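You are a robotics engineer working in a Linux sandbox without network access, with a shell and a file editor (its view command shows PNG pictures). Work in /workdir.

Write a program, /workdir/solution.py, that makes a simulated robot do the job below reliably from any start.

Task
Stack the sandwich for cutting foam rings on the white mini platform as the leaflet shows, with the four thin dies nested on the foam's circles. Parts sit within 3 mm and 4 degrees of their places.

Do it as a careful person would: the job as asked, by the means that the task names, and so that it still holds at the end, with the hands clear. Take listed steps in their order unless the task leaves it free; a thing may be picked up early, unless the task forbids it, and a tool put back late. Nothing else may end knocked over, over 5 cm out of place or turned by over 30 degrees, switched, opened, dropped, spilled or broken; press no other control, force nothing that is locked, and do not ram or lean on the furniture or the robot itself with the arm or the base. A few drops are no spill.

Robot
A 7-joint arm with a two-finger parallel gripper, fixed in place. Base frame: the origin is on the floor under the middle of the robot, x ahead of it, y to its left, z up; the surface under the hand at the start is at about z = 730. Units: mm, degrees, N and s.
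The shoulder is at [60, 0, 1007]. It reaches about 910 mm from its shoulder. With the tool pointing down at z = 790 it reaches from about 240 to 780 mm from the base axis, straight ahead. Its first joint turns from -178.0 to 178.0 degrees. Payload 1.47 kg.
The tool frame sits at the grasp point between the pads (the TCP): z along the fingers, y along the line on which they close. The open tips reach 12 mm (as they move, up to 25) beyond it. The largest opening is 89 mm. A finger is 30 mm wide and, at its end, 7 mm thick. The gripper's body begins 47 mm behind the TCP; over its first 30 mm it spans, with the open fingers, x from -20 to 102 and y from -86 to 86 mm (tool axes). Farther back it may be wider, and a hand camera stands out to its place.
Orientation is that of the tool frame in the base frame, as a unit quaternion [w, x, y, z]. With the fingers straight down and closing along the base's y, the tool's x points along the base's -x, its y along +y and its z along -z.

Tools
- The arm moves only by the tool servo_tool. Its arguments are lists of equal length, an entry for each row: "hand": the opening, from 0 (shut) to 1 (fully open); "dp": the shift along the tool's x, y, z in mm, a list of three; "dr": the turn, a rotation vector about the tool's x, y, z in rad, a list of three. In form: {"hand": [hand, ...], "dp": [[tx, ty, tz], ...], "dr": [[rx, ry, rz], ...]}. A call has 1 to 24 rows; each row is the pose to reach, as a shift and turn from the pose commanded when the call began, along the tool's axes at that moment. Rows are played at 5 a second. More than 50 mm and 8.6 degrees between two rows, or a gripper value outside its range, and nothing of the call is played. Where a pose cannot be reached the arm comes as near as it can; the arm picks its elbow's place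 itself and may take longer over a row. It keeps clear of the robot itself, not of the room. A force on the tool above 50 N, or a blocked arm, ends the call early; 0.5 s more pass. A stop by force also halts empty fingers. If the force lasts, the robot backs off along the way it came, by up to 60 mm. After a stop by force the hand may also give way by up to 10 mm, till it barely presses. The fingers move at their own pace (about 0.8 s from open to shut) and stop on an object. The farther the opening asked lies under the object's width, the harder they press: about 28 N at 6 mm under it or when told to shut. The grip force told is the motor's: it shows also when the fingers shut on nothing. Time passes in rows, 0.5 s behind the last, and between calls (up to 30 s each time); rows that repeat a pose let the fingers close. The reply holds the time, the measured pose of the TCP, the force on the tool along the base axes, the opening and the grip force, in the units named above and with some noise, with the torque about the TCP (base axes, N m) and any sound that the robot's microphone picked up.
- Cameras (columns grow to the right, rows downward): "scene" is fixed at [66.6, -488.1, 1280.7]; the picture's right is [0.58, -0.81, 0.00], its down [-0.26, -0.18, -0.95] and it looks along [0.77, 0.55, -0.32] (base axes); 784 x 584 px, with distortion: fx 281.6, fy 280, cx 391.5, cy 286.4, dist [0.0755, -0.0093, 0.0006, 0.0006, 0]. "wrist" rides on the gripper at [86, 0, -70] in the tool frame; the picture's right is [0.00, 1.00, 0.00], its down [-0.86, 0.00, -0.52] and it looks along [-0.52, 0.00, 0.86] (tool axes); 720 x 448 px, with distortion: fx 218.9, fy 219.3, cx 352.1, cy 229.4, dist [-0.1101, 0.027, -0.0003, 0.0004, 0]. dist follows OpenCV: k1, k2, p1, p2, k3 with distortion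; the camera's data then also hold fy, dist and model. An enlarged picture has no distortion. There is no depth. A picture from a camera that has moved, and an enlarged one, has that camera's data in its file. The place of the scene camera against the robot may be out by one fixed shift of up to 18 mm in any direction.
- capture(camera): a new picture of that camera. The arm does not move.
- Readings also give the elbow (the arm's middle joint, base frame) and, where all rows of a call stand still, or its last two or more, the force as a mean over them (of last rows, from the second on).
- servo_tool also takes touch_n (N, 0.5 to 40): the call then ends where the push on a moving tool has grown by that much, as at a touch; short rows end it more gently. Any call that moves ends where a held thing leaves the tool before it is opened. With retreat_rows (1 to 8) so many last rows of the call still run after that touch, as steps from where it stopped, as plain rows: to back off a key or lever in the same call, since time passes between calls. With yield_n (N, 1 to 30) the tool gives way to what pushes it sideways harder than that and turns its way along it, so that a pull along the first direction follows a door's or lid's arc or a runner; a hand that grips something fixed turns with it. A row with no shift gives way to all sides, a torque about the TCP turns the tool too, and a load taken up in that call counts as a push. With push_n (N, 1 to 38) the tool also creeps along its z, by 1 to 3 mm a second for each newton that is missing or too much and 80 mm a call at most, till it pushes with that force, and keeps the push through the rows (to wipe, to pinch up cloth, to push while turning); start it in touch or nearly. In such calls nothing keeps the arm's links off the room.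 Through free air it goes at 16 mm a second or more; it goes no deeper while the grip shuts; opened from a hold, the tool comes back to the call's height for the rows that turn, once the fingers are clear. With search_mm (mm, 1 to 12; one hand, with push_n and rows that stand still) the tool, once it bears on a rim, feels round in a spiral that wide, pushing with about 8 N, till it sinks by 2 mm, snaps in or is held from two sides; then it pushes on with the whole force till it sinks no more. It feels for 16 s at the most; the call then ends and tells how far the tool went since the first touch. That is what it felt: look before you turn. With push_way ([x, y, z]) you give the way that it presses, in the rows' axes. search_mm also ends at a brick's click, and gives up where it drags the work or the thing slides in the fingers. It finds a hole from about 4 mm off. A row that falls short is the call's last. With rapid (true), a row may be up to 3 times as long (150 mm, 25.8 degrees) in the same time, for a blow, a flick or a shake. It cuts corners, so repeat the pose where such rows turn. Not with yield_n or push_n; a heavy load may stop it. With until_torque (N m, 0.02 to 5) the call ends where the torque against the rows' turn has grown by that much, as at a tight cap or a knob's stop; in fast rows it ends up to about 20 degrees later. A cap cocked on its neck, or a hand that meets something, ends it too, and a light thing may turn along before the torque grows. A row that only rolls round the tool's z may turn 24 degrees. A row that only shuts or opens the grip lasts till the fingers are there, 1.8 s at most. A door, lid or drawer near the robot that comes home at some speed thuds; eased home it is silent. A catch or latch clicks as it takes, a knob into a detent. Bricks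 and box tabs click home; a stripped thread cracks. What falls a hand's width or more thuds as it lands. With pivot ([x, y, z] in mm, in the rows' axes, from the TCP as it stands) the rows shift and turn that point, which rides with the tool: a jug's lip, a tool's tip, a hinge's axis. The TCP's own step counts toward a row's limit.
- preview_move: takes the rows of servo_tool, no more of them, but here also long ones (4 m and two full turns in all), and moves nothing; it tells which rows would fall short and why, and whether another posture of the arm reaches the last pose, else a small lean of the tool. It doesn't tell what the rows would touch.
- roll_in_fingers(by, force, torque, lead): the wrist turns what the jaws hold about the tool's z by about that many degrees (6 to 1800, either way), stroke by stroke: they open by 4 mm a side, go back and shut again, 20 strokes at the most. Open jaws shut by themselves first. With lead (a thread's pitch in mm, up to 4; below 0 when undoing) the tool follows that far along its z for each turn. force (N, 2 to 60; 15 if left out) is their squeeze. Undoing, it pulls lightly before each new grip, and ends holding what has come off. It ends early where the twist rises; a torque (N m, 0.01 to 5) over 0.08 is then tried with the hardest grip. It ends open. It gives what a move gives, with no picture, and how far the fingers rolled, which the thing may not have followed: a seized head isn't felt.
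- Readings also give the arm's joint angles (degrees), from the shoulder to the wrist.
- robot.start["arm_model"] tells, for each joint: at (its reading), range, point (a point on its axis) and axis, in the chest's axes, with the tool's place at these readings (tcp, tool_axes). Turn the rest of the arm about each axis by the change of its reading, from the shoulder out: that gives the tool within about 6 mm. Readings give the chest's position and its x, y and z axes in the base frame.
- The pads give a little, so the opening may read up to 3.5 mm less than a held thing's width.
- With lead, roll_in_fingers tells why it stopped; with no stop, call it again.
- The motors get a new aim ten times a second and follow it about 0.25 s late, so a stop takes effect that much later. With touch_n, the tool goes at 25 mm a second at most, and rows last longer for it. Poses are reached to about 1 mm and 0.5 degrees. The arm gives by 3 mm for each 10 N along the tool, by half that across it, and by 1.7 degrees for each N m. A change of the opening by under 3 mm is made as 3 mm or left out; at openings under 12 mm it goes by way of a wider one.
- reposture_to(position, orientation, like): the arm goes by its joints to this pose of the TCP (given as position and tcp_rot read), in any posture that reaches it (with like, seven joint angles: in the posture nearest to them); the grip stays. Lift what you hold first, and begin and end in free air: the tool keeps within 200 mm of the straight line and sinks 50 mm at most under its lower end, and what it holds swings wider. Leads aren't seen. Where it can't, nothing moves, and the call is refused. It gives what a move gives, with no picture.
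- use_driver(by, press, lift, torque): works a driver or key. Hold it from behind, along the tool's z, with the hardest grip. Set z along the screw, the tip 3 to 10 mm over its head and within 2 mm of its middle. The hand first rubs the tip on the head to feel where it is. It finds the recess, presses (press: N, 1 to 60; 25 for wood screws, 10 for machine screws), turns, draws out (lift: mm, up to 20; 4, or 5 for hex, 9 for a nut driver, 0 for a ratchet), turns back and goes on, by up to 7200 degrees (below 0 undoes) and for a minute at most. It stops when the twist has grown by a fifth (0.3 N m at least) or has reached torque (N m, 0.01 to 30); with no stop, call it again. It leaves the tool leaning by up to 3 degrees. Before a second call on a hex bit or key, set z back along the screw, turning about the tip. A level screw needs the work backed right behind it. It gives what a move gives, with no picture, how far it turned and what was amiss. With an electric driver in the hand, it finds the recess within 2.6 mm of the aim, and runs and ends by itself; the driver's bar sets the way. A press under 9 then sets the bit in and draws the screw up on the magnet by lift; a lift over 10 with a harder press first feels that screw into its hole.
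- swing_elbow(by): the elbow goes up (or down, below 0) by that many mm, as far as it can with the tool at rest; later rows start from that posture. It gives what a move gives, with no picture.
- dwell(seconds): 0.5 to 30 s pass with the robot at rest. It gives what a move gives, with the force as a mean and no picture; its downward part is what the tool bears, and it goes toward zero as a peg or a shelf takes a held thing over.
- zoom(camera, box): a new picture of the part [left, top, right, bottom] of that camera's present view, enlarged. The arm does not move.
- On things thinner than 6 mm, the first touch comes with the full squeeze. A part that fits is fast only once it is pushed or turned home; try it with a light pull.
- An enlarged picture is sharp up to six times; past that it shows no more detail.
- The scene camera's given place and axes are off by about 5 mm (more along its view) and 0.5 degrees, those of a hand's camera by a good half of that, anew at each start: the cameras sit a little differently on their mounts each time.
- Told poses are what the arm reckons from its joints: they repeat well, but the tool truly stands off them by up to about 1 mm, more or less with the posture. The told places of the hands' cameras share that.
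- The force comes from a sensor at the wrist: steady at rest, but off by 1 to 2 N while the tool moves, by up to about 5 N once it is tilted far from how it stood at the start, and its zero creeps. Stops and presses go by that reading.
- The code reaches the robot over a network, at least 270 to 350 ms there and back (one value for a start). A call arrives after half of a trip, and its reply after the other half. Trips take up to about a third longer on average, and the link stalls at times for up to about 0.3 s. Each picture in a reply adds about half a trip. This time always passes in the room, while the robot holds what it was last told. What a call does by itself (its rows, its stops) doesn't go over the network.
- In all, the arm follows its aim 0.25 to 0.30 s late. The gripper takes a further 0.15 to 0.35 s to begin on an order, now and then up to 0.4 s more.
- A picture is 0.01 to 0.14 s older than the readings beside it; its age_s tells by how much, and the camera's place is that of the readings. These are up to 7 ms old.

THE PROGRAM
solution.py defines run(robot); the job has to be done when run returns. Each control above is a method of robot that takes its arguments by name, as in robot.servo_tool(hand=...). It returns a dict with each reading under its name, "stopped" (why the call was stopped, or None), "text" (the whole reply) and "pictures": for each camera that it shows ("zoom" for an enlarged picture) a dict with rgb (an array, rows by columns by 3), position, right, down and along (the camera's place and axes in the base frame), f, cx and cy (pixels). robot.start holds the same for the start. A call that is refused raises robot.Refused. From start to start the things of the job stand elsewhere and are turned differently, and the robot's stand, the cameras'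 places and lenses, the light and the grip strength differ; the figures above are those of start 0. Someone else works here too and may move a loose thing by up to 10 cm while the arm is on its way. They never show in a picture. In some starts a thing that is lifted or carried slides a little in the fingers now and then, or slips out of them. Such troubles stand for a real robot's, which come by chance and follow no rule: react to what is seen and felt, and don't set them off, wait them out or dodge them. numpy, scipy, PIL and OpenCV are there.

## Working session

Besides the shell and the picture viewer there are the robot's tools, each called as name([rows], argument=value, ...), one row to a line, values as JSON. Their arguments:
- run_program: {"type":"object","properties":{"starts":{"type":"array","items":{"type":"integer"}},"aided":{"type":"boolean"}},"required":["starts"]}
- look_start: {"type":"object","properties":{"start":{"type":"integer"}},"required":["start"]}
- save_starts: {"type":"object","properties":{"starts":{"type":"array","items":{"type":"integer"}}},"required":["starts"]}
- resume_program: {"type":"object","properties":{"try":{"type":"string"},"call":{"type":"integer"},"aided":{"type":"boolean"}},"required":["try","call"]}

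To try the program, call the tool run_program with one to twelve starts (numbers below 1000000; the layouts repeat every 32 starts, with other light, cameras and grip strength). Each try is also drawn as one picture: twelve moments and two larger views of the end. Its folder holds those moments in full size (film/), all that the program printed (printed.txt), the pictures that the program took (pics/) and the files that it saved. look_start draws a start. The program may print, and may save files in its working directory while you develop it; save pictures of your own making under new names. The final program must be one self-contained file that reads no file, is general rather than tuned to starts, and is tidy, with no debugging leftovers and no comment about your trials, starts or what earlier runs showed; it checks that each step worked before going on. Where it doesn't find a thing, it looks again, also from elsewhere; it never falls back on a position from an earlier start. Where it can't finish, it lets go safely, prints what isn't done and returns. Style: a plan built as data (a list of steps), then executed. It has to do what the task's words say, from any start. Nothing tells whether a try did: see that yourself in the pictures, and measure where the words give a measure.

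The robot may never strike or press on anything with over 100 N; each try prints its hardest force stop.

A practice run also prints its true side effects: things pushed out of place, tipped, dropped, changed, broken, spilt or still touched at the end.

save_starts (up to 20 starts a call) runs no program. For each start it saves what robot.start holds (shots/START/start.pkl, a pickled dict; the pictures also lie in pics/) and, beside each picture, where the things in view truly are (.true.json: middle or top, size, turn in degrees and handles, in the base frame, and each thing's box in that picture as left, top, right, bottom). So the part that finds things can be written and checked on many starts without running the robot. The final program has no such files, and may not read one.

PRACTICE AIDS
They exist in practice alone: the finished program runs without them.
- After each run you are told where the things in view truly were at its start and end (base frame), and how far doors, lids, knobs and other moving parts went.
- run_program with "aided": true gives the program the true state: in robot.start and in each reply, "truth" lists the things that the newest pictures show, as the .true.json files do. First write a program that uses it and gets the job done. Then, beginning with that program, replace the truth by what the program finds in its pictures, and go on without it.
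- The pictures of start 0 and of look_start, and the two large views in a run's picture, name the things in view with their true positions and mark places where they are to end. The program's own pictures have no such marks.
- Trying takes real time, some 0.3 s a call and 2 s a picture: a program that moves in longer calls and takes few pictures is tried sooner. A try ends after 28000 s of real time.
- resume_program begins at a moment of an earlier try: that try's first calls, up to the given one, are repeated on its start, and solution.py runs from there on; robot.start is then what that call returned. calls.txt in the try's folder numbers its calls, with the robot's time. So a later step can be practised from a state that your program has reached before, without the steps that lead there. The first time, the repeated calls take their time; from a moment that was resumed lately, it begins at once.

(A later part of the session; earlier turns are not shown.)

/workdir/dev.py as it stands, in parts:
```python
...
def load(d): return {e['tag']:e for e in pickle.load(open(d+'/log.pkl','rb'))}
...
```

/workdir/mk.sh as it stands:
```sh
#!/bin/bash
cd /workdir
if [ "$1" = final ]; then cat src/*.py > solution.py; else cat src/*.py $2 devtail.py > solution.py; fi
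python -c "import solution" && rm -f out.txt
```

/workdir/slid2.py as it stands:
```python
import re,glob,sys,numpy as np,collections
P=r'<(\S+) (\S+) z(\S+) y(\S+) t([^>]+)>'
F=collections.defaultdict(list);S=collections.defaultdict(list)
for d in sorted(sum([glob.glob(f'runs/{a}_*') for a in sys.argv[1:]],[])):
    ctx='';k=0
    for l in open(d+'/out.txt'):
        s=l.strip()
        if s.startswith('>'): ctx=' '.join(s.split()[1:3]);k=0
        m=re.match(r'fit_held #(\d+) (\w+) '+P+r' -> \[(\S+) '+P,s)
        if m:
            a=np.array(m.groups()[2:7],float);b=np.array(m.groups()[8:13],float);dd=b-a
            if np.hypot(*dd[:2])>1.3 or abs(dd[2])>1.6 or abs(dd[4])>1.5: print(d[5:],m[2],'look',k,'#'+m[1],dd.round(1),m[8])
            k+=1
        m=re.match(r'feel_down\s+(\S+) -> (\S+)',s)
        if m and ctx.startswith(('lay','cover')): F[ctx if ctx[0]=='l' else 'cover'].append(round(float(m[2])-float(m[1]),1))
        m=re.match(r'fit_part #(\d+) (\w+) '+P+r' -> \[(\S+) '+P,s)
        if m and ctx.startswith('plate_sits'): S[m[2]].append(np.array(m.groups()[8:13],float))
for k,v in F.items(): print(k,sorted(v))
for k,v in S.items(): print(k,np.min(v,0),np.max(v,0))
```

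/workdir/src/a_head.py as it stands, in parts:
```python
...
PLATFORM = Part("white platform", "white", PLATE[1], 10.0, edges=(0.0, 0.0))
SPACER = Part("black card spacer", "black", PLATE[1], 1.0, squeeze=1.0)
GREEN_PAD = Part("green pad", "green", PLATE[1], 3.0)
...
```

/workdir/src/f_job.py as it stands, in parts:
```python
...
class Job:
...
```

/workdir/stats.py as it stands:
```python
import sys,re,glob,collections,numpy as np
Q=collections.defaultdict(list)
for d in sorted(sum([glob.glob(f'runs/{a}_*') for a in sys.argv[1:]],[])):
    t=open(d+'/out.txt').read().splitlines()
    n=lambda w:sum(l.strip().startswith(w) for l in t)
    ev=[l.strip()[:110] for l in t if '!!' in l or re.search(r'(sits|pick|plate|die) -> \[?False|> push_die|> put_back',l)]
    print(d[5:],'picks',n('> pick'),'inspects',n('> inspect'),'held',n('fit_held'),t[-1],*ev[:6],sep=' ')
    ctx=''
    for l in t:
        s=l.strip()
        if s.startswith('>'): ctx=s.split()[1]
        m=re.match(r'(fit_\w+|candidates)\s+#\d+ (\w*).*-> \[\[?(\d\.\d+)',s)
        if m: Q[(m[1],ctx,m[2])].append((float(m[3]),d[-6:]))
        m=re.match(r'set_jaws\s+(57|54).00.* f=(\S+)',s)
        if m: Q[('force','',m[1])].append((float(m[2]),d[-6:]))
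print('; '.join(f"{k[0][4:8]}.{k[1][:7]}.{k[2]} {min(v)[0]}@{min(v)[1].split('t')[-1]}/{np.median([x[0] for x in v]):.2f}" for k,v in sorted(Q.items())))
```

run_program(starts=[64,65,66,67,68,69,70,71,72,73,74,75])

```text
start 64: the program ran to its end; ended at 334 s after 187 calls; force stops 0; side effects: none; picture: runs/020_start64/film.png
truly, at the start (base frame, mm): black card spacer middle [592.0, -220.0, 756.0], turned -90.0 degrees; green mini pad middle [592.0, 130.0, 757.0], turned -90.0 degrees; marked foam strip middle [592.0, -320.0, 757.0], turned -90.0 degrees; small copper circle die middle [555.0, 220.0, 757.0], turned -90.0 degrees; medium copper circle die middle [555.0, -410.0, 757.0], turned -90.0 degrees; large copper circle die middle [630.0, 220.0, 757.0], turned -90.0 degrees; clear mini pad middle [592.0, 30.0, 757.0], turned -90.0 degrees
truly, at the end (base frame, mm): green mini pad middle [592.0, -95.0, 759.0], turned -90.0 degrees; marked foam strip middle [592.0, -94.0, 762.0], turned -90.0 degrees; tiny copper circle die middle [593.0, -95.0, 763.0], turned -90.0 degrees; small copper circle die middle [592.0, -94.0, 763.0], turned -90.0 degrees; medium copper circle die middle [592.0, -95.0, 763.0], turned -90.0 degrees; large copper circle die middle [592.0, -94.0, 763.0], turned -90.0 degrees; clear mini pad middle [593.0, -95.0, 765.0], turned -90.0 degrees; white mini platform middle [592.0, -95.0, 752.0], turned -90.0 degrees; thin die board middle [620.0, -95.0, 750.0], turned -90.0 degrees; die sandwich leaflet middle [884.0, -86.0, 863.0], turned -84.0 degrees
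The sandwich is stacked.

start 65: the program ran to its end; ended at 320 s after 185 calls; force stops 0; side effects: none; picture: runs/020_start65/film.png
truly, at the start (base frame, mm): black card spacer middle [542.0, -220.0, 756.0], turned -90.0 degrees; green mini pad middle [542.0, 130.0, 757.0], turned -90.0 degrees; marked foam strip middle [542.0, -320.0, 757.0], turned -90.0 degrees; tiny copper circle die middle [580.0, -410.0, 757.0], turned -90.0 degrees; small copper circle die middle [505.0, 220.0, 757.0], turned -90.0 degrees; medium copper circle die middle [505.0, -410.0, 757.0], turned -90.0 degrees; large copper circle die middle [580.0, 220.0, 757.0], turned -90.0 degrees; clear mini pad middle [542.0, 30.0, 757.0], turned -90.0 degrees; yellow t-shirt middle [585.0, 416.0, 758.0], its own corners (two of the hem, then the upper outer ends) [[648.0, 398.0, 732.0], [619.0, 485.0, 732.0], [589.0, 512.0, 731.0], [629.0, 334.0, 731.0]], the middle of its top edge [485.0, 437.0, 732.0], 21% lying open
truly, at the end (base frame, mm): green mini pad middle [542.0, -95.0, 759.0], turned -90.0 degrees; marked foam strip middle [542.0, -95.0, 762.0], turned -90.0 degrees; tiny copper circle die middle [542.0, -94.0, 763.0], turned -90.0 degrees; small copper circle die middle [542.0, -95.0, 763.0], turned -90.0 degrees; medium copper circle die middle [542.0, -95.0, 763.0], turned -90.0 degrees; large copper circle die middle [541.0, -94.0, 763.0], turned -90.0 degrees; clear mini pad middle [543.0, -95.0, 765.0], turned -90.0 degrees; white mini platform middle [542.0, -95.0, 752.0], turned -90.0 degrees; thin die board middle [570.0, -95.0, 750.0], turned -90.0 degrees; die sandwich leaflet middle [841.0, -199.0, 863.0], turned -93.0 degrees
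The sandwich is stacked.

start 66: the program ran to its end; ended at 316 s after 178 calls; force stops 0; side effects: none; picture: runs/020_start66/film.png
truly, at the start (base frame, mm): black card spacer middle [574.0, 334.0, 756.0], turned -45.0 degrees; green mini pad middle [327.0, 581.0, 757.0], turned -45.0 degrees; marked foam strip middle [645.0, 263.0, 757.0], turned -45.0 degrees; small copper circle die middle [237.0, 619.0, 757.0], turned -45.0 degrees; medium copper circle die middle [682.0, 173.0, 757.0], turned -45.0 degrees; large copper circle die middle [290.0, 672.0, 757.0], turned -45.0 degrees; clear mini pad middle [397.0, 511.0, 757.0], turned -45.0 degrees; white mini platform middle [486.0, 422.0, 752.0], turned -45.0 degrees
truly, at the end (base frame, mm): black card spacer middle [486.0, 422.0, 757.0], turned -45.0 degrees; green mini pad middle [486.0, 422.0, 759.0], turned -45.0 degrees; marked foam strip middle [486.0, 422.0, 762.0], turned -45.0 degrees; tiny copper circle die middle [486.0, 422.0, 763.0], turned -45.0 degrees; small copper circle die middle [485.0, 422.0, 763.0], turned -45.0 degrees; medium copper circle die middle [486.0, 421.0, 763.0], turned -45.0 degrees; large copper circle die middle [486.0, 422.0, 763.0], turned -45.0 degrees; clear mini pad middle [486.0, 422.0, 765.0], turned -45.0 degrees; white mini platform middle [486.0, 422.0, 752.0], turned -45.0 degrees; thin die board middle [506.0, 442.0, 750.0], turned -45.0 degrees; die sandwich leaflet middle [656.0, 628.0, 863.0], turned -46.0 degrees
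The sandwich is stacked.

start 67: the program ran to its end; ended at 339 s after 178 calls; force stops 0; side effects: none; picture: runs/020_start67/film.png
truly, at the start (base frame, mm): black card spacer middle [592.0, -270.0, 756.0], turned -90.0 degrees; green mini pad middle [592.0, 80.0, 757.0], turned -90.0 degrees; marked foam strip middle [592.0, -370.0, 757.0], turned -90.0 degrees; tiny copper circle die middle [630.0, -460.0, 757.0], turned -90.0 degrees; small copper circle die middle [555.0, 170.0, 757.0], turned -90.0 degrees; medium copper circle die middle [555.0, -460.0, 757.0], turned -90.0 degrees; large copper circle die middle [630.0, 170.0, 757.0], turned -90.0 degrees; clear mini pad middle [592.0, -20.0, 757.0], turned -90.0 degrees; white mini platform middle [592.0, -145.0, 752.0], turned -90.0 degrees; thin die board middle [620.0, -145.0, 750.0], turned -90.0 degrees
truly, at the end (base frame, mm): green mini pad middle [592.0, -145.0, 759.0], turned -90.0 degrees; marked foam strip middle [592.0, -145.0, 762.0], turned -90.0 degrees; tiny copper circle die middle [593.0, -145.0, 763.0], turned -90.0 degrees; small copper circle die middle [592.0, -145.0, 763.0], turned -90.0 degrees; medium copper circle die middle [592.0, -145.0, 763.0], turned -90.0 degrees; large copper circle die middle [592.0, -145.0, 763.0], turned -90.0 degrees; clear mini pad middle [592.0, -145.0, 765.0], turned -90.0 degrees; white mini platform middle [592.0, -145.0, 752.0], turned -90.0 degrees; thin die board middle [620.0, -145.0, 750.0], turned -90.0 degrees; die sandwich leaflet middle [891.0, -146.0, 863.0], turned -93.0 degrees
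The sandwich is stacked.

start 68: the program ran to its end; ended at 333 s after 186 calls; force stops 0; side effects: none; picture: runs/020_start68/film.png
truly, at the start (base frame, mm): black card spacer middle [592.0, -320.0, 756.0], turned -90.0 degrees; green mini pad middle [592.0, 30.0, 757.0], turned -90.0 degrees; marked foam strip middle [592.0, -420.0, 757.0], turned -90.0 degrees; tiny copper circle die middle [630.0, -510.0, 757.0], turned -90.0 degrees; small copper circle die middle [555.0, 120.0, 757.0], turned -90.0 degrees; medium copper circle die middle [555.0, -510.0, 757.0], turned -90.0 degrees; large copper circle die middle [630.0, 120.0, 757.0], turned -90.0 degrees; clear mini pad middle [592.0, -70.0, 757.0], turned -90.0 degrees; white mini platform middle [592.0, -195.0, 752.0], turned -90.0 degrees; thin die board middle [620.0, -195.0, 750.0], turned -90.0 degrees
truly, at the end (base frame, mm): green mini pad middle [592.0, -195.0, 759.0], turned -90.0 degrees; marked foam strip middle [592.0, -195.0, 762.0], turned -90.0 degrees; tiny copper circle die middle [593.0, -195.0, 763.0], turned -90.0 degrees; small copper circle die middle [593.0, -196.0, 763.0], turned -90.0 degrees; medium copper circle die middle [593.0, -195.0, 763.0], turned -90.0 degrees; large copper circle die middle [592.0, -196.0, 763.0], turned -90.0 degrees; clear mini pad middle [593.0, -195.0, 765.0], turned -90.0 degrees; white mini platform middle [592.0, -195.0, 752.0], turned -90.0 degrees; thin die board middle [620.0, -195.0, 750.0], turned -90.0 degrees; die sandwich leaflet middle [884.0, -106.0, 863.0], turned -97.0 degrees
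The sandwich is stacked.

start 69: the program ran to its end; ended at 325 s after 179 calls; force stops 0; side effects: none; picture: runs/020_start69/film.png
truly, at the start (base frame, mm): black card spacer middle [680.0, 228.0, 756.0], turned -45.0 degrees; green mini pad middle [433.0, 475.0, 757.0], turned -45.0 degrees; marked foam strip middle [751.0, 157.0, 757.0], turned -45.0 degrees; tiny copper circle die middle [841.0, 120.0, 757.0], turned -45.0 degrees; small copper circle die middle [343.0, 513.0, 757.0], turned -45.0 degrees; medium copper circle die middle [788.0, 67.0, 757.0], turned -45.0 degrees; large copper circle die middle [396.0, 566.0, 757.0], turned -45.0 degrees; clear mini pad middle [503.0, 404.0, 757.0], turned -45.0 degrees; white mini platform middle [592.0, 316.0, 752.0], turned -45.0 degrees; thin die board middle [612.0, 336.0, 750.0], turned -45.0 degrees
truly, at the end (base frame, mm): black card spacer middle [592.0, 317.0, 757.0], turned -45.0 degrees; green mini pad middle [592.0, 316.0, 759.0], turned -45.0 degrees; marked foam strip middle [592.0, 316.0, 762.0], turned -45.0 degrees; tiny copper circle die middle [591.0, 317.0, 763.0], turned -45.0 degrees; small copper circle die middle [592.0, 316.0, 763.0], turned -45.0 degrees; medium copper circle die middle [592.0, 316.0, 763.0], turned -45.0 degrees; large copper circle die middle [592.0, 316.0, 763.0], turned -45.0 degrees; clear mini pad middle [592.0, 316.0, 765.0], turned -45.0 degrees; white mini platform middle [592.0, 316.0, 752.0], turned -45.0 degrees; thin die board middle [612.0, 336.0, 750.0], turned -45.0 degrees; die sandwich leaflet middle [768.0, 537.0, 863.0], turned -44.0 degrees
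The sandwich is stacked.

start 70: the program ran to its end; ended at 331 s after 179 calls; force stops 0; side effects: none; picture: runs/020_start70/film.png
truly, at the start (base frame, mm): black card spacer middle [542.0, -320.0, 756.0], turned -90.0 degrees; green mini pad middle [542.0, 30.0, 757.0], turned -90.0 degrees; marked foam strip middle [542.0, -420.0, 757.0], turned -90.0 degrees; small copper circle die middle [505.0, 120.0, 757.0], turned -90.0 degrees; medium copper circle die middle [505.0, -510.0, 757.0], turned -90.0 degrees; large copper circle die middle [580.0, 120.0, 757.0], turned -90.0 degrees; clear mini pad middle [542.0, -70.0, 757.0], turned -90.0 degrees; yellow t-shirt middle [585.0, 316.0, 758.0], its own corners (two of the hem, then the upper outer ends) [[648.0, 298.0, 732.0], [619.0, 385.0, 732.0], [589.0, 412.0, 731.0], [629.0, 234.0, 731.0]], the middle of its top edge [485.0, 337.0, 732.0], 21% lying open
truly, at the end (base frame, mm): green mini pad middle [541.0, -194.0, 759.0], turned -90.0 degrees; marked foam strip middle [542.0, -195.0, 762.0], turned -90.0 degrees; tiny copper circle die middle [541.0, -195.0, 763.0], turned -90.0 degrees; small copper circle die middle [542.0, -195.0, 763.0], turned -90.0 degrees; medium copper circle die middle [541.0, -195.0, 763.0], turned -90.0 degrees; large copper circle die middle [541.0, -194.0, 763.0], turned -90.0 degrees; clear mini pad middle [543.0, -195.0, 765.0], turned -90.0 degrees; white mini platform middle [542.0, -195.0, 752.0], turned -90.0 degrees; thin die board middle [570.0, -195.0, 750.0], turned -90.0 degrees; die sandwich leaflet middle [833.0, -107.0, 863.0], turned -89.0 degrees
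The sandwich is stacked.

start 71: the program ran to its end; ended at 327 s after 175 calls; force stops 0; side effects: none; picture: runs/020_start71/film.png
truly, at the start (base frame, mm): black card spacer middle [539.0, 369.0, 756.0], turned -45.0 degrees; green mini pad middle [291.0, 617.0, 757.0], turned -45.0 degrees; marked foam strip middle [610.0, 298.0, 757.0], turned -45.0 degrees; small copper circle die middle [202.0, 654.0, 757.0], turned -45.0 degrees; medium copper circle die middle [647.0, 209.0, 757.0], turned -45.0 degrees; large copper circle die middle [255.0, 707.0, 757.0], turned -45.0 degrees; clear mini pad middle [362.0, 546.0, 757.0], turned -45.0 degrees
truly, at the end (base frame, mm): green mini pad middle [450.0, 458.0, 759.0], turned -45.0 degrees; marked foam strip middle [450.0, 458.0, 762.0], turned -45.0 degrees; tiny copper circle die middle [451.0, 458.0, 763.0], turned -45.0 degrees; small copper circle die middle [450.0, 458.0, 763.0], turned -45.0 degrees; medium copper circle die middle [450.0, 458.0, 763.0], turned -45.0 degrees; large copper circle die middle [450.0, 457.0, 763.0], turned -45.0 degrees; clear mini pad middle [451.0, 457.0, 765.0], turned -45.0 degrees; white mini platform middle [451.0, 458.0, 752.0], turned -45.0 degrees; thin die board middle [470.0, 477.0, 750.0], turned -45.0 degrees; die sandwich leaflet middle [668.0, 612.0, 863.0], turned -46.0 degrees
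The sandwich is stacked.

start 72: the program ran to its end; ended at 325 s after 179 calls; force stops 0; side effects: none; picture: runs/020_start72/film.png
truly, at the start (base frame, mm): black card spacer middle [610.0, 298.0, 756.0], turned -45.0 degrees; green mini pad middle [362.0, 546.0, 757.0], turned -45.0 degrees; marked foam strip middle [680.0, 228.0, 757.0], turned -45.0 degrees; tiny copper circle die middle [771.0, 191.0, 757.0], turned -45.0 degrees; small copper circle die middle [272.0, 583.0, 757.0], turned -45.0 degrees; medium copper circle die middle [718.0, 138.0, 757.0], turned -45.0 degrees; large copper circle die middle [325.0, 636.0, 757.0], turned -45.0 degrees; clear mini pad middle [433.0, 475.0, 757.0], turned -45.0 degrees; yellow t-shirt middle [190.0, 778.0, 758.0], its own corners (two of the hem, then the upper outer ends) [[248.0, 810.0, 732.0], [166.0, 852.0, 732.0], [125.0, 849.0, 731.0], [280.0, 751.0, 731.0]], the middle of its top edge [105.0, 723.0, 732.0], 21% lying open
truly, at the end (base frame, mm): green mini pad middle [522.0, 387.0, 759.0], turned -45.0 degrees; marked foam strip middle [521.0, 387.0, 762.0], turned -45.0 degrees; tiny copper circle die middle [521.0, 387.0, 763.0], turned -45.0 degrees; small copper circle die middle [521.0, 388.0, 763.0], turned -45.0 degrees; medium copper circle die middle [521.0, 387.0, 763.0], turned -45.0 degrees; large copper circle die middle [521.0, 387.0, 763.0], turned -45.0 degrees; clear mini pad middle [522.0, 387.0, 765.0], turned -45.0 degrees; white mini platform middle [521.0, 387.0, 752.0], turned -45.0 degrees; thin die board middle [541.0, 407.0, 750.0], turned -45.0 degrees; die sandwich leaflet middle [692.0, 645.0, 863.0], turned -43.0 degrees
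The sandwich is stacked.

start 73: the program ran to its end; ended at 358 s after 186 calls; force stops 0; side effects: none; picture: runs/020_start73/film.png
truly, at the start (base frame, mm): black card spacer middle [542.0, -220.0, 756.0], turned -90.0 degrees; green mini pad middle [542.0, 130.0, 757.0], turned -90.0 degrees; marked foam strip middle [542.0, -320.0, 757.0], turned -90.0 degrees; tiny copper circle die middle [580.0, -410.0, 757.0], turned -90.0 degrees; small copper circle die middle [505.0, 220.0, 757.0], turned -90.0 degrees; medium copper circle die middle [505.0, -410.0, 757.0], turned -90.0 degrees; large copper circle die middle [580.0, 220.0, 757.0], turned -90.0 degrees; clear mini pad middle [542.0, 30.0, 757.0], turned -90.0 degrees; yellow t-shirt middle [585.0, 416.0, 758.0], its own corners (two of the hem, then the upper outer ends) [[648.0, 398.0, 732.0], [619.0, 485.0, 732.0], [589.0, 512.0, 731.0], [629.0, 334.0, 731.0]], the middle of its top edge [485.0, 437.0, 732.0], 21% lying open
truly, at the end (base frame, mm): green mini pad middle [542.0, -95.0, 759.0], turned -90.0 degrees; marked foam strip middle [542.0, -95.0, 762.0], turned -90.0 degrees; tiny copper circle die middle [543.0, -95.0, 763.0], turned -90.0 degrees; small copper circle die middle [543.0, -95.0, 763.0], turned -90.0 degrees; medium copper circle die middle [542.0, -95.0, 763.0], turned -90.0 degrees; large copper circle die middle [542.0, -95.0, 763.0], turned -90.0 degrees; clear mini pad middle [543.0, -95.0, 765.0], turned -90.0 degrees; white mini platform middle [542.0, -95.0, 752.0], turned -90.0 degrees; thin die board middle [570.0, -95.0, 750.0], turned -90.0 degrees; die sandwich leaflet middle [844.0, -125.0, 863.0], turned -95.0 degrees
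The sandwich is stacked.

start 74: the program ran to its end; ended at 316 s after 176 calls; force stops 0; side effects: none; picture: runs/020_start74/film.png
truly, at the start (base frame, mm): black card spacer middle [592.0, -120.0, 756.0], turned -90.0 degrees; green mini pad middle [592.0, 230.0, 757.0], turned -90.0 degrees; marked foam strip middle [592.0, -220.0, 757.0], turned -90.0 degrees; small copper circle die middle [555.0, 320.0, 757.0], turned -90.0 degrees; medium copper circle die middle [555.0, -310.0, 757.0], turned -90.0 degrees; large copper circle die middle [630.0, 320.0, 757.0], turned -90.0 degrees; clear mini pad middle [592.0, 130.0, 757.0], turned -90.0 degrees; white mini platform middle [592.0, 5.0, 752.0], turned -90.0 degrees; thin die board middle [620.0, 5.0, 750.0], turned -90.0 degrees
truly, at the end (base frame, mm): green mini pad middle [592.0, 5.0, 759.0], turned -90.0 degrees; marked foam strip middle [592.0, 5.0, 762.0], turned -90.0 degrees; tiny copper circle die middle [593.0, 5.0, 763.0], turned -90.0 degrees; small copper circle die middle [592.0, 5.0, 763.0], turned -90.0 degrees; medium copper circle die middle [591.0, 5.0, 763.0], turned -90.0 degrees; large copper circle die middle [591.0, 5.0, 763.0], turned -90.0 degrees; clear mini pad middle [592.0, 5.0, 765.0], turned -90.0 degrees; white mini platform middle [592.0, 5.0, 752.0], turned -90.0 degrees; thin die board middle [620.0, 5.0, 750.0], turned -90.0 degrees; die sandwich leaflet middle [896.0, -25.0, 863.0], turned -95.0 degrees
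The sandwich is stacked.

start 75: the program ran to its end; ended at 335 s after 179 calls; force stops 0; side effects: none; picture: runs/020_start75/film.png
truly, at the start (base frame, mm): black card spacer middle [574.0, 334.0, 756.0], turned -45.0 degrees; green mini pad middle [327.0, 581.0, 757.0], turned -45.0 degrees; marked foam strip middle [645.0, 263.0, 757.0], turned -45.0 degrees; small copper circle die middle [237.0, 619.0, 757.0], turned -45.0 degrees; medium copper circle die middle [682.0, 173.0, 757.0], turned -45.0 degrees; large copper circle die middle [290.0, 672.0, 757.0], turned -45.0 degrees; clear mini pad middle [397.0, 511.0, 757.0], turned -45.0 degrees; white mini platform middle [486.0, 422.0, 752.0], turned -45.0 degrees; thin die board middle [506.0, 442.0, 750.0], turned -45.0 degrees
truly, at the end (base frame, mm): marked foam strip middle [486.0, 422.0, 762.0], turned -45.0 degrees; tiny copper circle die middle [486.0, 422.0, 763.0], turned -45.0 degrees; small copper circle die middle [486.0, 422.0, 763.0], turned -45.0 degrees; medium copper circle die middle [486.0, 422.0, 763.0], turned -45.0 degrees; large copper circle die middle [485.0, 422.0, 763.0], turned -45.0 degrees; clear mini pad middle [486.0, 422.0, 765.0], turned -45.0 degrees; white mini platform middle [486.0, 422.0, 752.0], turned -45.0 degrees; thin die board middle [506.0, 442.0, 750.0], turned -45.0 degrees; die sandwich leaflet middle [676.0, 637.0, 863.0], turned -49.0 degrees
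The sandwich is stacked.
```

```bash
cd /workdir; sed -i 's/(sits|pick|plate|die) -> \\\[?False/(sits|pick|plate|die) -> \\[?False|> push_die|> put_back/' stats.py; python stats.py 020; python slid2.py 020
```

```text
020_start64 picks 8 inspects 9 held 24 clock 333.8
020_start65 picks 8 inspects 9 held 24 clock 319.5
020_start66 picks 8 inspects 9 held 20 clock 315.6
020_start67 picks 8 inspects 9 held 20 clock 338.3
020_start68 picks 8 inspects 9 held 23 clock 332.9
020_start69 picks 8 inspects 9 held 20 clock 325.2
020_start70 picks 8 inspects 9 held 20 clock 331.1
020_start71 picks 8 inspects 9 held 19 clock 326.5
020_start72 picks 8 inspects 9 held 21 clock 324.4 !! call 26 servo_tool stopped in row 5: the held thing left the tool; the commanded pose is now the measured o
020_start73 picks 8 inspects 10 held 20 clock 357.7
020_start74 picks 8 inspects 9 held 19 clock 316.0
020_start75 picks 8 inspects 9 held 20 clock 334.9
idat..black 0.34@70/0.94; idat..clear 0.24@72/0.42; idat..foam 0.25@65/0.43; idat..green 0.87@66/0.99; idat..large 0.89@73/0.97; idat..medium 0.99@64/0.99; idat..small 0.35@73/0.78; idat..tiny 0.1@65/0.99; idat..white 0.98@64/0.99; idat.add_pla.green 0.25@73/0.25; idat.inspect.black 0.4@65/0.64; idat.inspect.clear 0.28@70/0.49; idat.inspect.foam 0.38@73/0.74; idat.inspect.green 0.36@65/0.68; idat.inspect.large 1.0@64/1.00; idat.inspect.medium 0.16@68/1.00; idat.inspect.small 0.75@75/0.99; idat.inspect.tiny 0.99@71/1.00; idat.inspect.white 0.96@73/0.98; held.lay_pla.black 1.0@64/1.00; held.lay_pla.clear 0.65@74/0.93; held.lay_pla.foam 0.89@65/0.99; held.lay_pla.green 0.8@73/1.00; held.nest_di.large 0.87@66/0.92; held.nest_di.medium 0.82@64/0.92; held.nest_di.small 0.85@64/0.91; held.nest_di.tiny 1.0@64/1.00; part.inspect.black 0.98@67/1.00; part.inspect.clear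 0.19@73/0.55; part.inspect.foam 1.0@64/1.00; part.inspect.green 1.0@64/1.00; part.inspect.large 0.99@64/1.00; part.inspect.medium 0.31@71/1.00; part.inspect.small 0.32@65/0.70; part.inspect.tiny 0.49@65/0.77; part.inspect.white 0.92@64/0.94; part.plate_s.black 0.93@64/0.94; part.plate_s.foam 0.88@69/0.97; part.plate_s.green 0.92@64/0.95; part.see_die.large 0.66@68/0.86; part.see_die.medium 0.55@69/0.82; part.see_die.small 0.53@70/0.80; part.see_die.tiny 0.58@64/0.82; prin.find_ci. 1.0@64/1.00; prin.nest_di. 0.42@69/0.62; prin.see_die. 1.0@64/1.00; e..54 7.3@73/9.45; e..57 0.4@67/1.95
020_start64 tiny look 0 #91 [ 0.9 -0.6  1.6  0.   0.2] 1.00
020_start64 tiny look 1 #96 [-1.3  0.2 -1.6  0.   0. ] 1.00
020_start65 foam look 1 #68 [ 0.5  0.  -1.7  0.  -0.3] 0.99
020_start65 large look 0 #153 [ 0.1 -0.2  0.2  0.   3.6] 1.00
020_start68 foam look 1 #72 [1.3 0.2 0.9 0.2 0. ] 1.00
020_start69 large look 1 #153 [-0.1 -0.1 -3.6  0.  -0.3] 0.87
020_start72 large look 0 #147 [ 1.  -0.9  0.7  0.   0.1] 0.99
lay_plate black [-0.5, -0.4, 0.0, 0.2, 0.3, 0.4, 0.4, 0.5, 0.6, 0.7, 0.7, 3.5]
lay_plate green [0.1, 0.2, 0.2, 0.4, 0.4, 0.5, 0.5, 0.7, 0.8, 0.9, 1.1, 1.3]
lay_plate foam [-0.2, -0.0, 0.2, 0.2, 0.2, 0.2, 0.4, 0.5, 0.5, 0.6, 0.7, 1.0]
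lay_plate clear [-0.3, -0.0, 0.0, 0.3, 0.4, 0.4, 0.5, 0.7, 0.7, 0.7, 1.0, 1.1]
black [-6.00e-01 -5.00e-01  7.57e+02 -2.00e-01  0.00e+00] [3.000e-01 3.000e-01 7.589e+02 4.000e-01 0.000e+00]
green [-8.000e-01 -5.000e-01  7.602e+02 -3.000e-01  0.000e+00] [-1.000e-01  5.000e-01  7.622e+02  1.000e-01  0.000e+00]
foam [-5.000e-01 -5.000e-01  7.623e+02 -4.000e-01  0.000e+00] [5.000e-01 4.000e-01 7.642e+02 1.000e-01 0.000e+00]
```

```bash
cd /workdir; sed -n '/> find_platform/,/> add_plate  green/p' runs/020_start72/out.txt | cut -c1-200; sed -n '/> add_plate  green/,/> lay_plate/p' runs/020_start73/out.txt | cut -c1-200; grep -A12 "> nest_die  large" runs/020_start69/out.txt | grep -E "held|feel|jaws"| cut -c1-200; grep -h "set_jaws  57" runs/0{14,15,20}*/out.txt | awk '{print $5,$6}' | sort | tr '\n' ';'
```

```text
> find_platform 
  > inspect  white <523.2 386.6 z757.0 y44.9 t0.0>
    candidates  #17 white -> [[0.98 <521.7 385.2 z757.0 y44.9 t0.0>]]
    candidates  #17 white -> [[0.98 <521.7 385.2 z757.0 y44.9 t0.0>]]
    fit_part #17 white <521.7 385.2 z757.0 y44.9 t0.0> -> [0.94 <521.8 386.6 z757.4 y44.9 t0.0>]
    fit_part #17 white <521.7 385.2 z757.0 y44.9 t0.0> -> [0.94 <521.8 386.6 z757.4 y44.9 t0.0>]
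  inspect -> <521.8 386.6 z757.4 y44.9 t0.0>
  feel_down  753.02 -> 757.29
> add_plate  black
  > inspect  black <-0.1 -126.6 z757.0 y-0.0 t0.0>
    candidates  #22 black -> [[0.87 <0.9 -125.6 z757.0 y-0.0 t0.0>] [0.33 <10.9 -126.6 z757.0 y-0.0 t0.0>] [0.31 <-9.1 -126.6 z757.0 y-0.0 t0.0>]]
    candidates  #22 black -> [[0.42 <-10.1 -124.6 z748.0 y-0.0 t0.0>] [0.39 <1.9 -124.6 z748.0 y-0.0 t0.0>] [0.26 <2.9 -134.6 z748.0 y-0.0 t0.0>]]
    fit_part #22 black <0.9 -125.6 z757.0 y-0.0 t0.0> -> [1.00 <0.0 -125.4 z756.9 y0.1 t0.0>]
  inspect -> <0.0 -125.4 z756.9 y0.1 t0.0>
  > pick  black <0.0 -125.4 z756.9 y0.1 t0.0>
    feel_down  742.02 -> 747.35
    !! call 26 servo_tool stopped in row 5: the held thing left the tool; the commanded pose is now the measured one [610.6, 297.6, 771.2]
    set_jaws  57.00 -> None w=58.4 f=0.9 tip=750.1 t=51.6
  pick -> True
  > lay_plate  black
    fit_held #28 black <-0.0 -126.1 z793.3 y0.1 t0.1> -> [1.00 <0.3 -126.2 z793.6 y-0.1 t0.3>]
    feel_down  756.02 -> 756.54
    set_jaws  68.00 -> None w=67.6 f=0.0 tip=758.0 t=62.8
  > settle_plate  black
    > plate_sits  black
      feel_down  753.02 -> 758.29
      fit_part #38 black <0.0 0.0 z758.0 y0.0 t0.0> -> [0.94 <0.1 -0.2 z757.8 y0.1 t0.0>]
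    plate_sits -> True
  settle_plate -> True
> add_plate  green
> add_plate  green
  candidates  #41 green -> [[0.25 <-41.6 -54.0 z758.1 y-70.0 t0.0>]]
  candidates  #41 green -> []
  > inspect  green <-41.6 -54.0 z758.1 y-70.0 t0.0>
    candidates  #43 green -> []
    candidates  #43 green -> []
  candidates  #45 green -> []
  candidates  #45 green -> []
  candidates  #47 green -> [[0.82 <-1.7 225.1 z758.1 y-0.0 t0.0>] [0.51 <-21.2 225.1 z758.1 y-0.0 t0.0>] [0.35 <-54.2 259.6 z758.1 y90.0 t0.0>]]
  candidates  #47 green -> [[0.54 <-3.2 225.1 z749.1 y-0.0 t0.0>] [0.36 <83.8 225.0 z749.1 y-0.0 t0.0>] [0.32 <-25.7 225.1 z749.1 y-0.0 t0.0>]]
  > inspect  green <-1.7 225.1 z758.1 y-0.0 t0.0>
    candidates  #49 green -> [[0.94 <-1.7 225.1 z758.1 y-0.0 t0.0>] [0.34 <-14.7 226.1 z758.1 y-0.0 t0.0>] [0.28 <-1.7 243.1 z758.1 y-0.0 t0.0>]]
    candidates  #49 green -> [[0.41 <-1.7 225.1 z749.1 y-0.0 t0.0>] [0.36 <-12.7 225.1 z749.1 y-0.0 t0.0>]]
    fit_part #49 green <-1.7 225.1 z758.1 y-0.0 t0.0> -> [1.00 <-1.8 225.0 z758.4 y-0.0 t0.0>]
  inspect -> <-1.8 225.0 z758.4 y-0.0 t0.0>
  > pick  green <-1.8 225.0 z758.4 y-0.0 t0.0>
    feel_down  741.12 -> 746.61
    set_jaws  56.00 -> None w=58.0 f=18.6 tip=752.0 t=113.5
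  pick -> True
  > lay_plate  green
    fit_held #148 large <37.3 314.9 z794.0 y-0.0 t0.0> -> [1.00 <37.8 315.0 z795.0 y-0.0 t0.4>]
    feel_down  760.35 -> 763.83
    fit_held #153 large <-1.4 0.4 z772.4 y-0.0 t0.4> -> [0.87 <-1.5 0.3 z768.8 y-0.0 t0.1>]
    fit_held #155 large <0.2 -0.1 z769.5 y-0.0 t0.1> -> [0.89 <-0.2 -0.2 z770.1 y-0.0 t0.1>]
    set_jaws  62.00 -> None w=62.0 f=0.1 tip=766.7 t=285.3
w=57.9 f=1.9;w=57.9 f=2.0;w=57.9 f=2.2;w=57.9 f=2.3;w=58.0 f=0.4;w=58.0 f=0.6;w=58.0 f=1.3;w=58.0 f=1.5;w=58.0 f=1.7;w=58.0 f=1.7;w=58.0 f=1.8;w=58.0 f=1.8;w=58.0 f=1.8;w=58.0 f=1.9;w=58.0 f=1.9;w=58.0 f=2.0;w=58.0 f=2.0;w=58.0 f=2.1;w=58.0 f=2.1;w=58.0 f=2.2;w=58.0 f=2.4;w=58.0 f=2.7;w=58.0 f=3.0;w=58.0 f=3.0;w=58.1 f=1.5;w=58.1 f=1.9;w=58.1 f=2.3;w=58.1 f=2.8;w=58.1 f=2.8;w=58.4 f=0.9;
```

```bash
cd /workdir; for d in runs/00* runs/01[012]*; do f=$d/out.txt; [ -f $f ] || f=$d/printed.txt; echo "$d: $(grep -i -E 'squeeze|SQ' $d/solution.py | head -2 | cut -c1-110 | tr '\n' '|') :: $(grep -i -E 'black' $f | grep -i -E 'w=|width|grip|force' | head -1 | cut -c1-110)"; done | awk '!s[substr($1,1,8)]++'; grep -n -E "^(2[4-8]) " runs/020_start72/calls.txt
```

```text
runs/002_start1:  :: 
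runs/004_start0:  :: 
runs/005_start0:  :: 
runs/006_start0:  :: 
runs/007_start0: def L(op): return math.sqrt(55**2-(op/2-9)**2)-30.09| :: 
runs/008_start0: def tip_reach(op): return math.sqrt(55**2-(op/2-9)**2)-30.09| :: 
runs/009_start0: def tip_reach(op): return math.sqrt(55**2-(op/2-9)**2)-30.09| :: 
runs/010_start10: def tip_reach(op): return math.sqrt(55**2-(op/2-9)**2)-30.09| :: 
runs/011_start1: def tip_reach(op): return math.sqrt(55**2-(op/2-9)**2)-30.09| :: 
runs/012_start0: def tip_reach(op): return math.sqrt(55**2-(op/2-9)**2)-30.09| :: 
24:24 47.8 s servo_tool
25:25 49.0 s servo_tool
26:26 51.6 s servo_tool
27:27 53.2 s servo_tool
28:28 53.6 s zoomgrep: runs/002_start1/solution.py: No such file or directory
grep: runs/002_start1/printed.txt: No such file or directory
```

```bash
cd /workdir; for d in runs/005_start0 runs/006_start0 runs/007_start0 runs/008_start0 runs/010_start10 runs/011_start1 runs/012_start0; do echo "== $d"; grep -n -i -E "black|\bsq\b|w *- *[0-9a-z]" $d/solution.py | head -5 | cut -c1-170; cat $d/out.txt $d/printed.txt 2>/dev/null | grep -i -A3 black | head -5 | cut -c1-150; done 2>&1 | head -70
```

```text
== runs/005_start0
== runs/006_start0
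== runs/007_start0
82:    for key,xy,w,th,d in (('black',(592,-220),58,1,2),('green',(592,130),58,3,2),('marked',(592,-320),58,2,2),('tiny',(630,-410),19,0,1.5),('small',(555,220),30,0,1.5)
87:        r=a.go(a.p,hand=(w-1.5)/88.9,hold=4); print('  grip',r['gripper_width'],r['finger_force'],r['contact_force'],r['position'])
== black
    err [-0.6  -0.6   0.34]
    err [0.2  0.4  0.24]
    err [0.1  0.3  0.24]
--
== runs/008_start0
20:    al=w@R[:,2]; ac=np.linalg.norm(w-al*R[:,2])
92:    Y=TR['black']['yaw']+90; u=turn('z',Y)[:,0]; v=turn('z',Y)[:,1]
93:    C=np.array(TR['black']['centre'])+125*v; C[2]=0
100:    for key,w,th in (('black',58,1),('green',58,3),('marked',58,2),('tiny',19,0),('small',30,0),('medium',41,0),('large',52,1),('clear',58,3)):
== black lean 0 moved [0. 0. 0.] 0.0 [-18.1, 30.3, -4.9, 101.7, 3.4, 48.0, -24.8]
  board 747.3 depth 2.1 grip 58.0 18.0
  lift [0. 0.] (-90.0, 0, [787.0, 788.0]) 58.0 17.8
  hover [0. 0.] (-90.0, 1, [774.0, 776.0]) tip 771.7 58.0 17.9
== runs/010_start10
20:    al=w@R[:,2]; ac=np.linalg.norm(w-al*R[:,2])
94:    Y=TR['black']['yaw']+90; u=turn('z',Y)[:,0]; v=turn('z',Y)[:,1]
95:    C=np.array(TR['black']['centre'])+125*v; C[2]=0
102:    for key,w,th in (('black',58,1),('green',58,3),('marked',58,2),('tiny',19,0),('small',30,0),('medium',41,0),('large',52,1),('clear',58,3)):
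119:        r=a.go(a.p,opening=w-{'marked':4,'black':1.0}.get(key,2),hold=4); say('  board',round(zb,1),'depth',round(756-zt,1),'grip',r['gripper_width'],r['finger_force'
== black lean 0 moved [0. 0. 0.] 0.0 [-11.4, 25.3, -1.3, 109.8, 1.1, 44.9, -13.6]
  board 747.0 depth 2.0 grip 58.0 2.6
  lift [0. 0.] (-90.0, 0, [787.0, 788.0]) 58.0 2.6
  hover [ 0. -1.] (-90.0, 0, [774.0, 775.0]) tip 772.5 58.0 2.5
== runs/011_start1
20:    al=w@R[:,2]; ac=np.linalg.norm(w-al*R[:,2])
94:    Y=TR['black']['yaw']+90; u=turn('z',Y)[:,0]; v=turn('z',Y)[:,1]
95:    C=np.array(TR['black']['centre'])+125*v; C[2]=0
102:    for key,w,th in (('black',58,1),('green',58,3),('marked',58,2),('tiny',19,0),('small',30,0),('medium',41,0),('large',52,1),('clear',58,3)):
119:        r=a.go(a.p,opening=w-{'marked':4,'black':1.0}.get(key,2),hold=4); say('  board',round(zb,1),'depth',round(756-zt,1),'grip',r['gripper_width'],r['finger_force'
== black lean 0 moved [0. 0. 0.] 0.0 [-15.8, 22.8, -9.3, 113.6, 5.5, 43.7, -28.3]
  board 747.2 depth 5.3 grip 58.1 2.2
  lift [0. 0.] (-90.0, 0, [791.0, 792.0]) 58.1 2.1
  hover [1. 1.] (-90.0, 1, [775.0, 778.0]) tip 769.8 58.1 1.7
== runs/012_start0
20:    al=w@R[:,2]; ac=np.linalg.norm(w-al*R[:,2])
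97:        r=a.go(a.p,opening=w-2,hold=4)
102:        for lean,press,close in ((0,0,w-8),(0,2,w-2),(0,4,w-2),(0,4,0),(0,7,w-2),(2,3,w-2),(-2,3,w-2)):
```

```bash
cd /workdir; cat > ex.py <<'E'
_ap = Job.add_plate
def add_plate(self, part):
    import dataclasses
    x = self.start['position']
    sq = {0: 2.0, 1: 1.4, 2: 1.2}[int(open_id(self))]
    object.__setattr__(SPACER, 'squeeze', sq); _ap(self, part)
def open_id(self):
    c = self.platform.at
    return 2 if c[1] > 200 else 0 if c[0] > 570 else 1
Job.add_plate = add_plate
PLAN = PLAN[:4]
E
./mk.sh dev ex.py
```

```text
(no output)
```

run_program(starts=[0,1,2], aided=true)

```text
start 0: the program ran to its end; ended at 78 s after 41 calls; force stops 0; side effects: none; picture: runs/021_start0/film.png
truly, at the start (base frame, mm): black card spacer middle [592.0, -220.0, 756.0], turned -90.0 degrees; green mini pad middle [592.0, 130.0, 757.0], turned -90.0 degrees; marked foam strip middle [592.0, -320.0, 757.0], turned -90.0 degrees; tiny copper circle die middle [630.0, -410.0, 757.0], turned -90.0 degrees; small copper circle die middle [555.0, 220.0, 757.0], turned -90.0 degrees; medium copper circle die middle [555.0, -410.0, 757.0], turned -90.0 degrees; large copper circle die middle [630.0, 220.0, 757.0], turned -90.0 degrees; clear mini pad middle [592.0, 30.0, 757.0], turned -90.0 degrees; white mini platform middle [592.0, -95.0, 752.0], turned -90.0 degrees; thin die board middle [620.0, -95.0, 750.0], turned -90.0 degrees; yellow t-shirt middle [635.0, 416.0, 758.0], its own corners (two of the hem, then the upper outer ends) [[698.0, 398.0, 732.0], [669.0, 485.0, 732.0], [639.0, 512.0, 731.0], [679.0, 334.0, 731.0]], the middle of its top edge [535.0, 437.0, 732.0], 21% lying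 open
truly, at the end (base frame, mm): black card spacer middle [592.0, -95.0, 757.0], turned -90.0 degrees; green mini pad middle [592.0, 130.0, 757.0], turned -90.0 degrees; marked foam strip middle [592.0, -320.0, 757.0], turned -90.0 degrees; tiny copper circle die middle [630.0, -410.0, 757.0], turned -90.0 degrees; small copper circle die middle [555.0, 220.0, 757.0], turned -90.0 degrees; medium copper circle die middle [555.0, -410.0, 757.0], turned -90.0 degrees; large copper circle die middle [630.0, 220.0, 757.0], turned -90.0 degrees; clear mini pad middle [592.0, 30.0, 757.0], turned -90.0 degrees; white mini platform middle [592.0, -95.0, 752.0], turned -90.0 degrees; thin die board middle [620.0, -95.0, 750.0], turned -90.0 degrees; die sandwich leaflet middle [884.0, -86.0, 863.0], turned -84.0 degrees
The sandwich is stacked.

start 1: the program ran to its end; ended at 84 s after 41 calls; force stops 0; side effects: none; picture: runs/021_start1/film.png
truly, at the start (base frame, mm): black card spacer middle [542.0, -220.0, 756.0], turned -90.0 degrees; green mini pad middle [542.0, 130.0, 757.0], turned -90.0 degrees; marked foam strip middle [542.0, -320.0, 757.0], turned -90.0 degrees; tiny copper circle die middle [580.0, -410.0, 757.0], turned -90.0 degrees; small copper circle die middle [505.0, 220.0, 757.0], turned -90.0 degrees; medium copper circle die middle [505.0, -410.0, 757.0], turned -90.0 degrees; large copper circle die middle [580.0, 220.0, 757.0], turned -90.0 degrees; clear mini pad middle [542.0, 30.0, 757.0], turned -90.0 degrees; white mini platform middle [542.0, -95.0, 752.0], turned -90.0 degrees; thin die board middle [570.0, -95.0, 750.0], turned -90.0 degrees
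truly, at the end (base frame, mm): black card spacer middle [543.0, -94.0, 757.0], turned -90.0 degrees; green mini pad middle [542.0, 130.0, 757.0], turned -90.0 degrees; marked foam strip middle [542.0, -320.0, 757.0], turned -90.0 degrees; tiny copper circle die middle [580.0, -410.0, 757.0], turned -90.0 degrees; small copper circle die middle [505.0, 220.0, 757.0], turned -90.0 degrees; medium copper circle die middle [505.0, -410.0, 757.0], turned -90.0 degrees; large copper circle die middle [580.0, 220.0, 757.0], turned -90.0 degrees; clear mini pad middle [542.0, 30.0, 757.0], turned -90.0 degrees; white mini platform middle [542.0, -95.0, 752.0], turned -90.0 degrees; thin die board middle [570.0, -95.0, 750.0], turned -90.0 degrees; die sandwich leaflet middle [841.0, -199.0, 863.0], turned -93.0 degrees
The sandwich is stacked.

start 2: the program ran to its end; ended at 82 s after 41 calls; force stops 0; side effects: none; picture: runs/021_start2/film.png
truly, at the start (base frame, mm): black card spacer middle [574.0, 334.0, 756.0], turned -45.0 degrees; green mini pad middle [327.0, 581.0, 757.0], turned -45.0 degrees; marked foam strip middle [645.0, 263.0, 757.0], turned -45.0 degrees; tiny copper circle die middle [735.0, 226.0, 757.0], turned -45.0 degrees; small copper circle die middle [237.0, 619.0, 757.0], turned -45.0 degrees; medium copper circle die middle [682.0, 173.0, 757.0], turned -45.0 degrees; large copper circle die middle [290.0, 672.0, 757.0], turned -45.0 degrees; clear mini pad middle [397.0, 511.0, 757.0], turned -45.0 degrees
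truly, at the end (base frame, mm): black card spacer middle [487.0, 422.0, 757.0], turned -45.0 degrees; green mini pad middle [327.0, 581.0, 757.0], turned -45.0 degrees; marked foam strip middle [645.0, 263.0, 757.0], turned -45.0 degrees; tiny copper circle die middle [735.0, 226.0, 757.0], turned -45.0 degrees; small copper circle die middle [237.0, 619.0, 757.0], turned -45.0 degrees; medium copper circle die middle [682.0, 173.0, 757.0], turned -45.0 degrees; large copper circle die middle [290.0, 672.0, 757.0], turned -45.0 degrees; clear mini pad middle [397.0, 511.0, 757.0], turned -45.0 degrees; white mini platform middle [486.0, 422.0, 752.0], turned -45.0 degrees; thin die board middle [506.0, 442.0, 750.0], turned -45.0 degrees; die sandwich leaflet middle [656.0, 628.0, 863.0], turned -46.0 degrees
The sandwich is stacked.
```

```bash
cd /workdir; grep -E "set_jaws  5|!!" runs/021_*/out.txt; python - <<'E'
import pickle
D=pickle.load(open('runs/021_start0/log2.pkl','rb'))
print(D['log'][0]['truth']['black']); print(D['log'][-1]['truth']['black'])
E
```

```text
runs/021_start0/out.txt:    set_jaws  56.00 -> None w=58.0 f=17.8 tip=749.8 t=54.5
runs/021_start1/out.txt:    set_jaws  56.60 -> None w=58.1 f=3.3 tip=750.3 t=58.4
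runs/021_start2/out.txt:    set_jaws  56.80 -> None w=58.0 f=2.5 tip=750.1 t=55.5
{'name': 'black card spacer', 'centre': [592.0, -220.0, 756.0], 'size': [58.0, 124.0, 1.0], 'yaw': -90.0, 'tilt': 0, 'foot_top_z': [756.0, 757.0]}
{'name': 'black card spacer', 'centre': [592.0, -95.0, 757.0], 'size': [58.0, 124.0, 1.0], 'yaw': -90.0, 'tilt': 0, 'foot_top_z': [757.0, 758.0]}
```

```bash
cd /workdir; sed -i 's/1.0, squeeze=1.0)/1.0, squeeze=1.3)/' src/a_head.py; ./mk.sh; grep -n "^SPACER" solution.py
```

```text
55:SPACER = Part("black card spacer", "black", PLATE[1], 1.0, squeeze=1.3)
```

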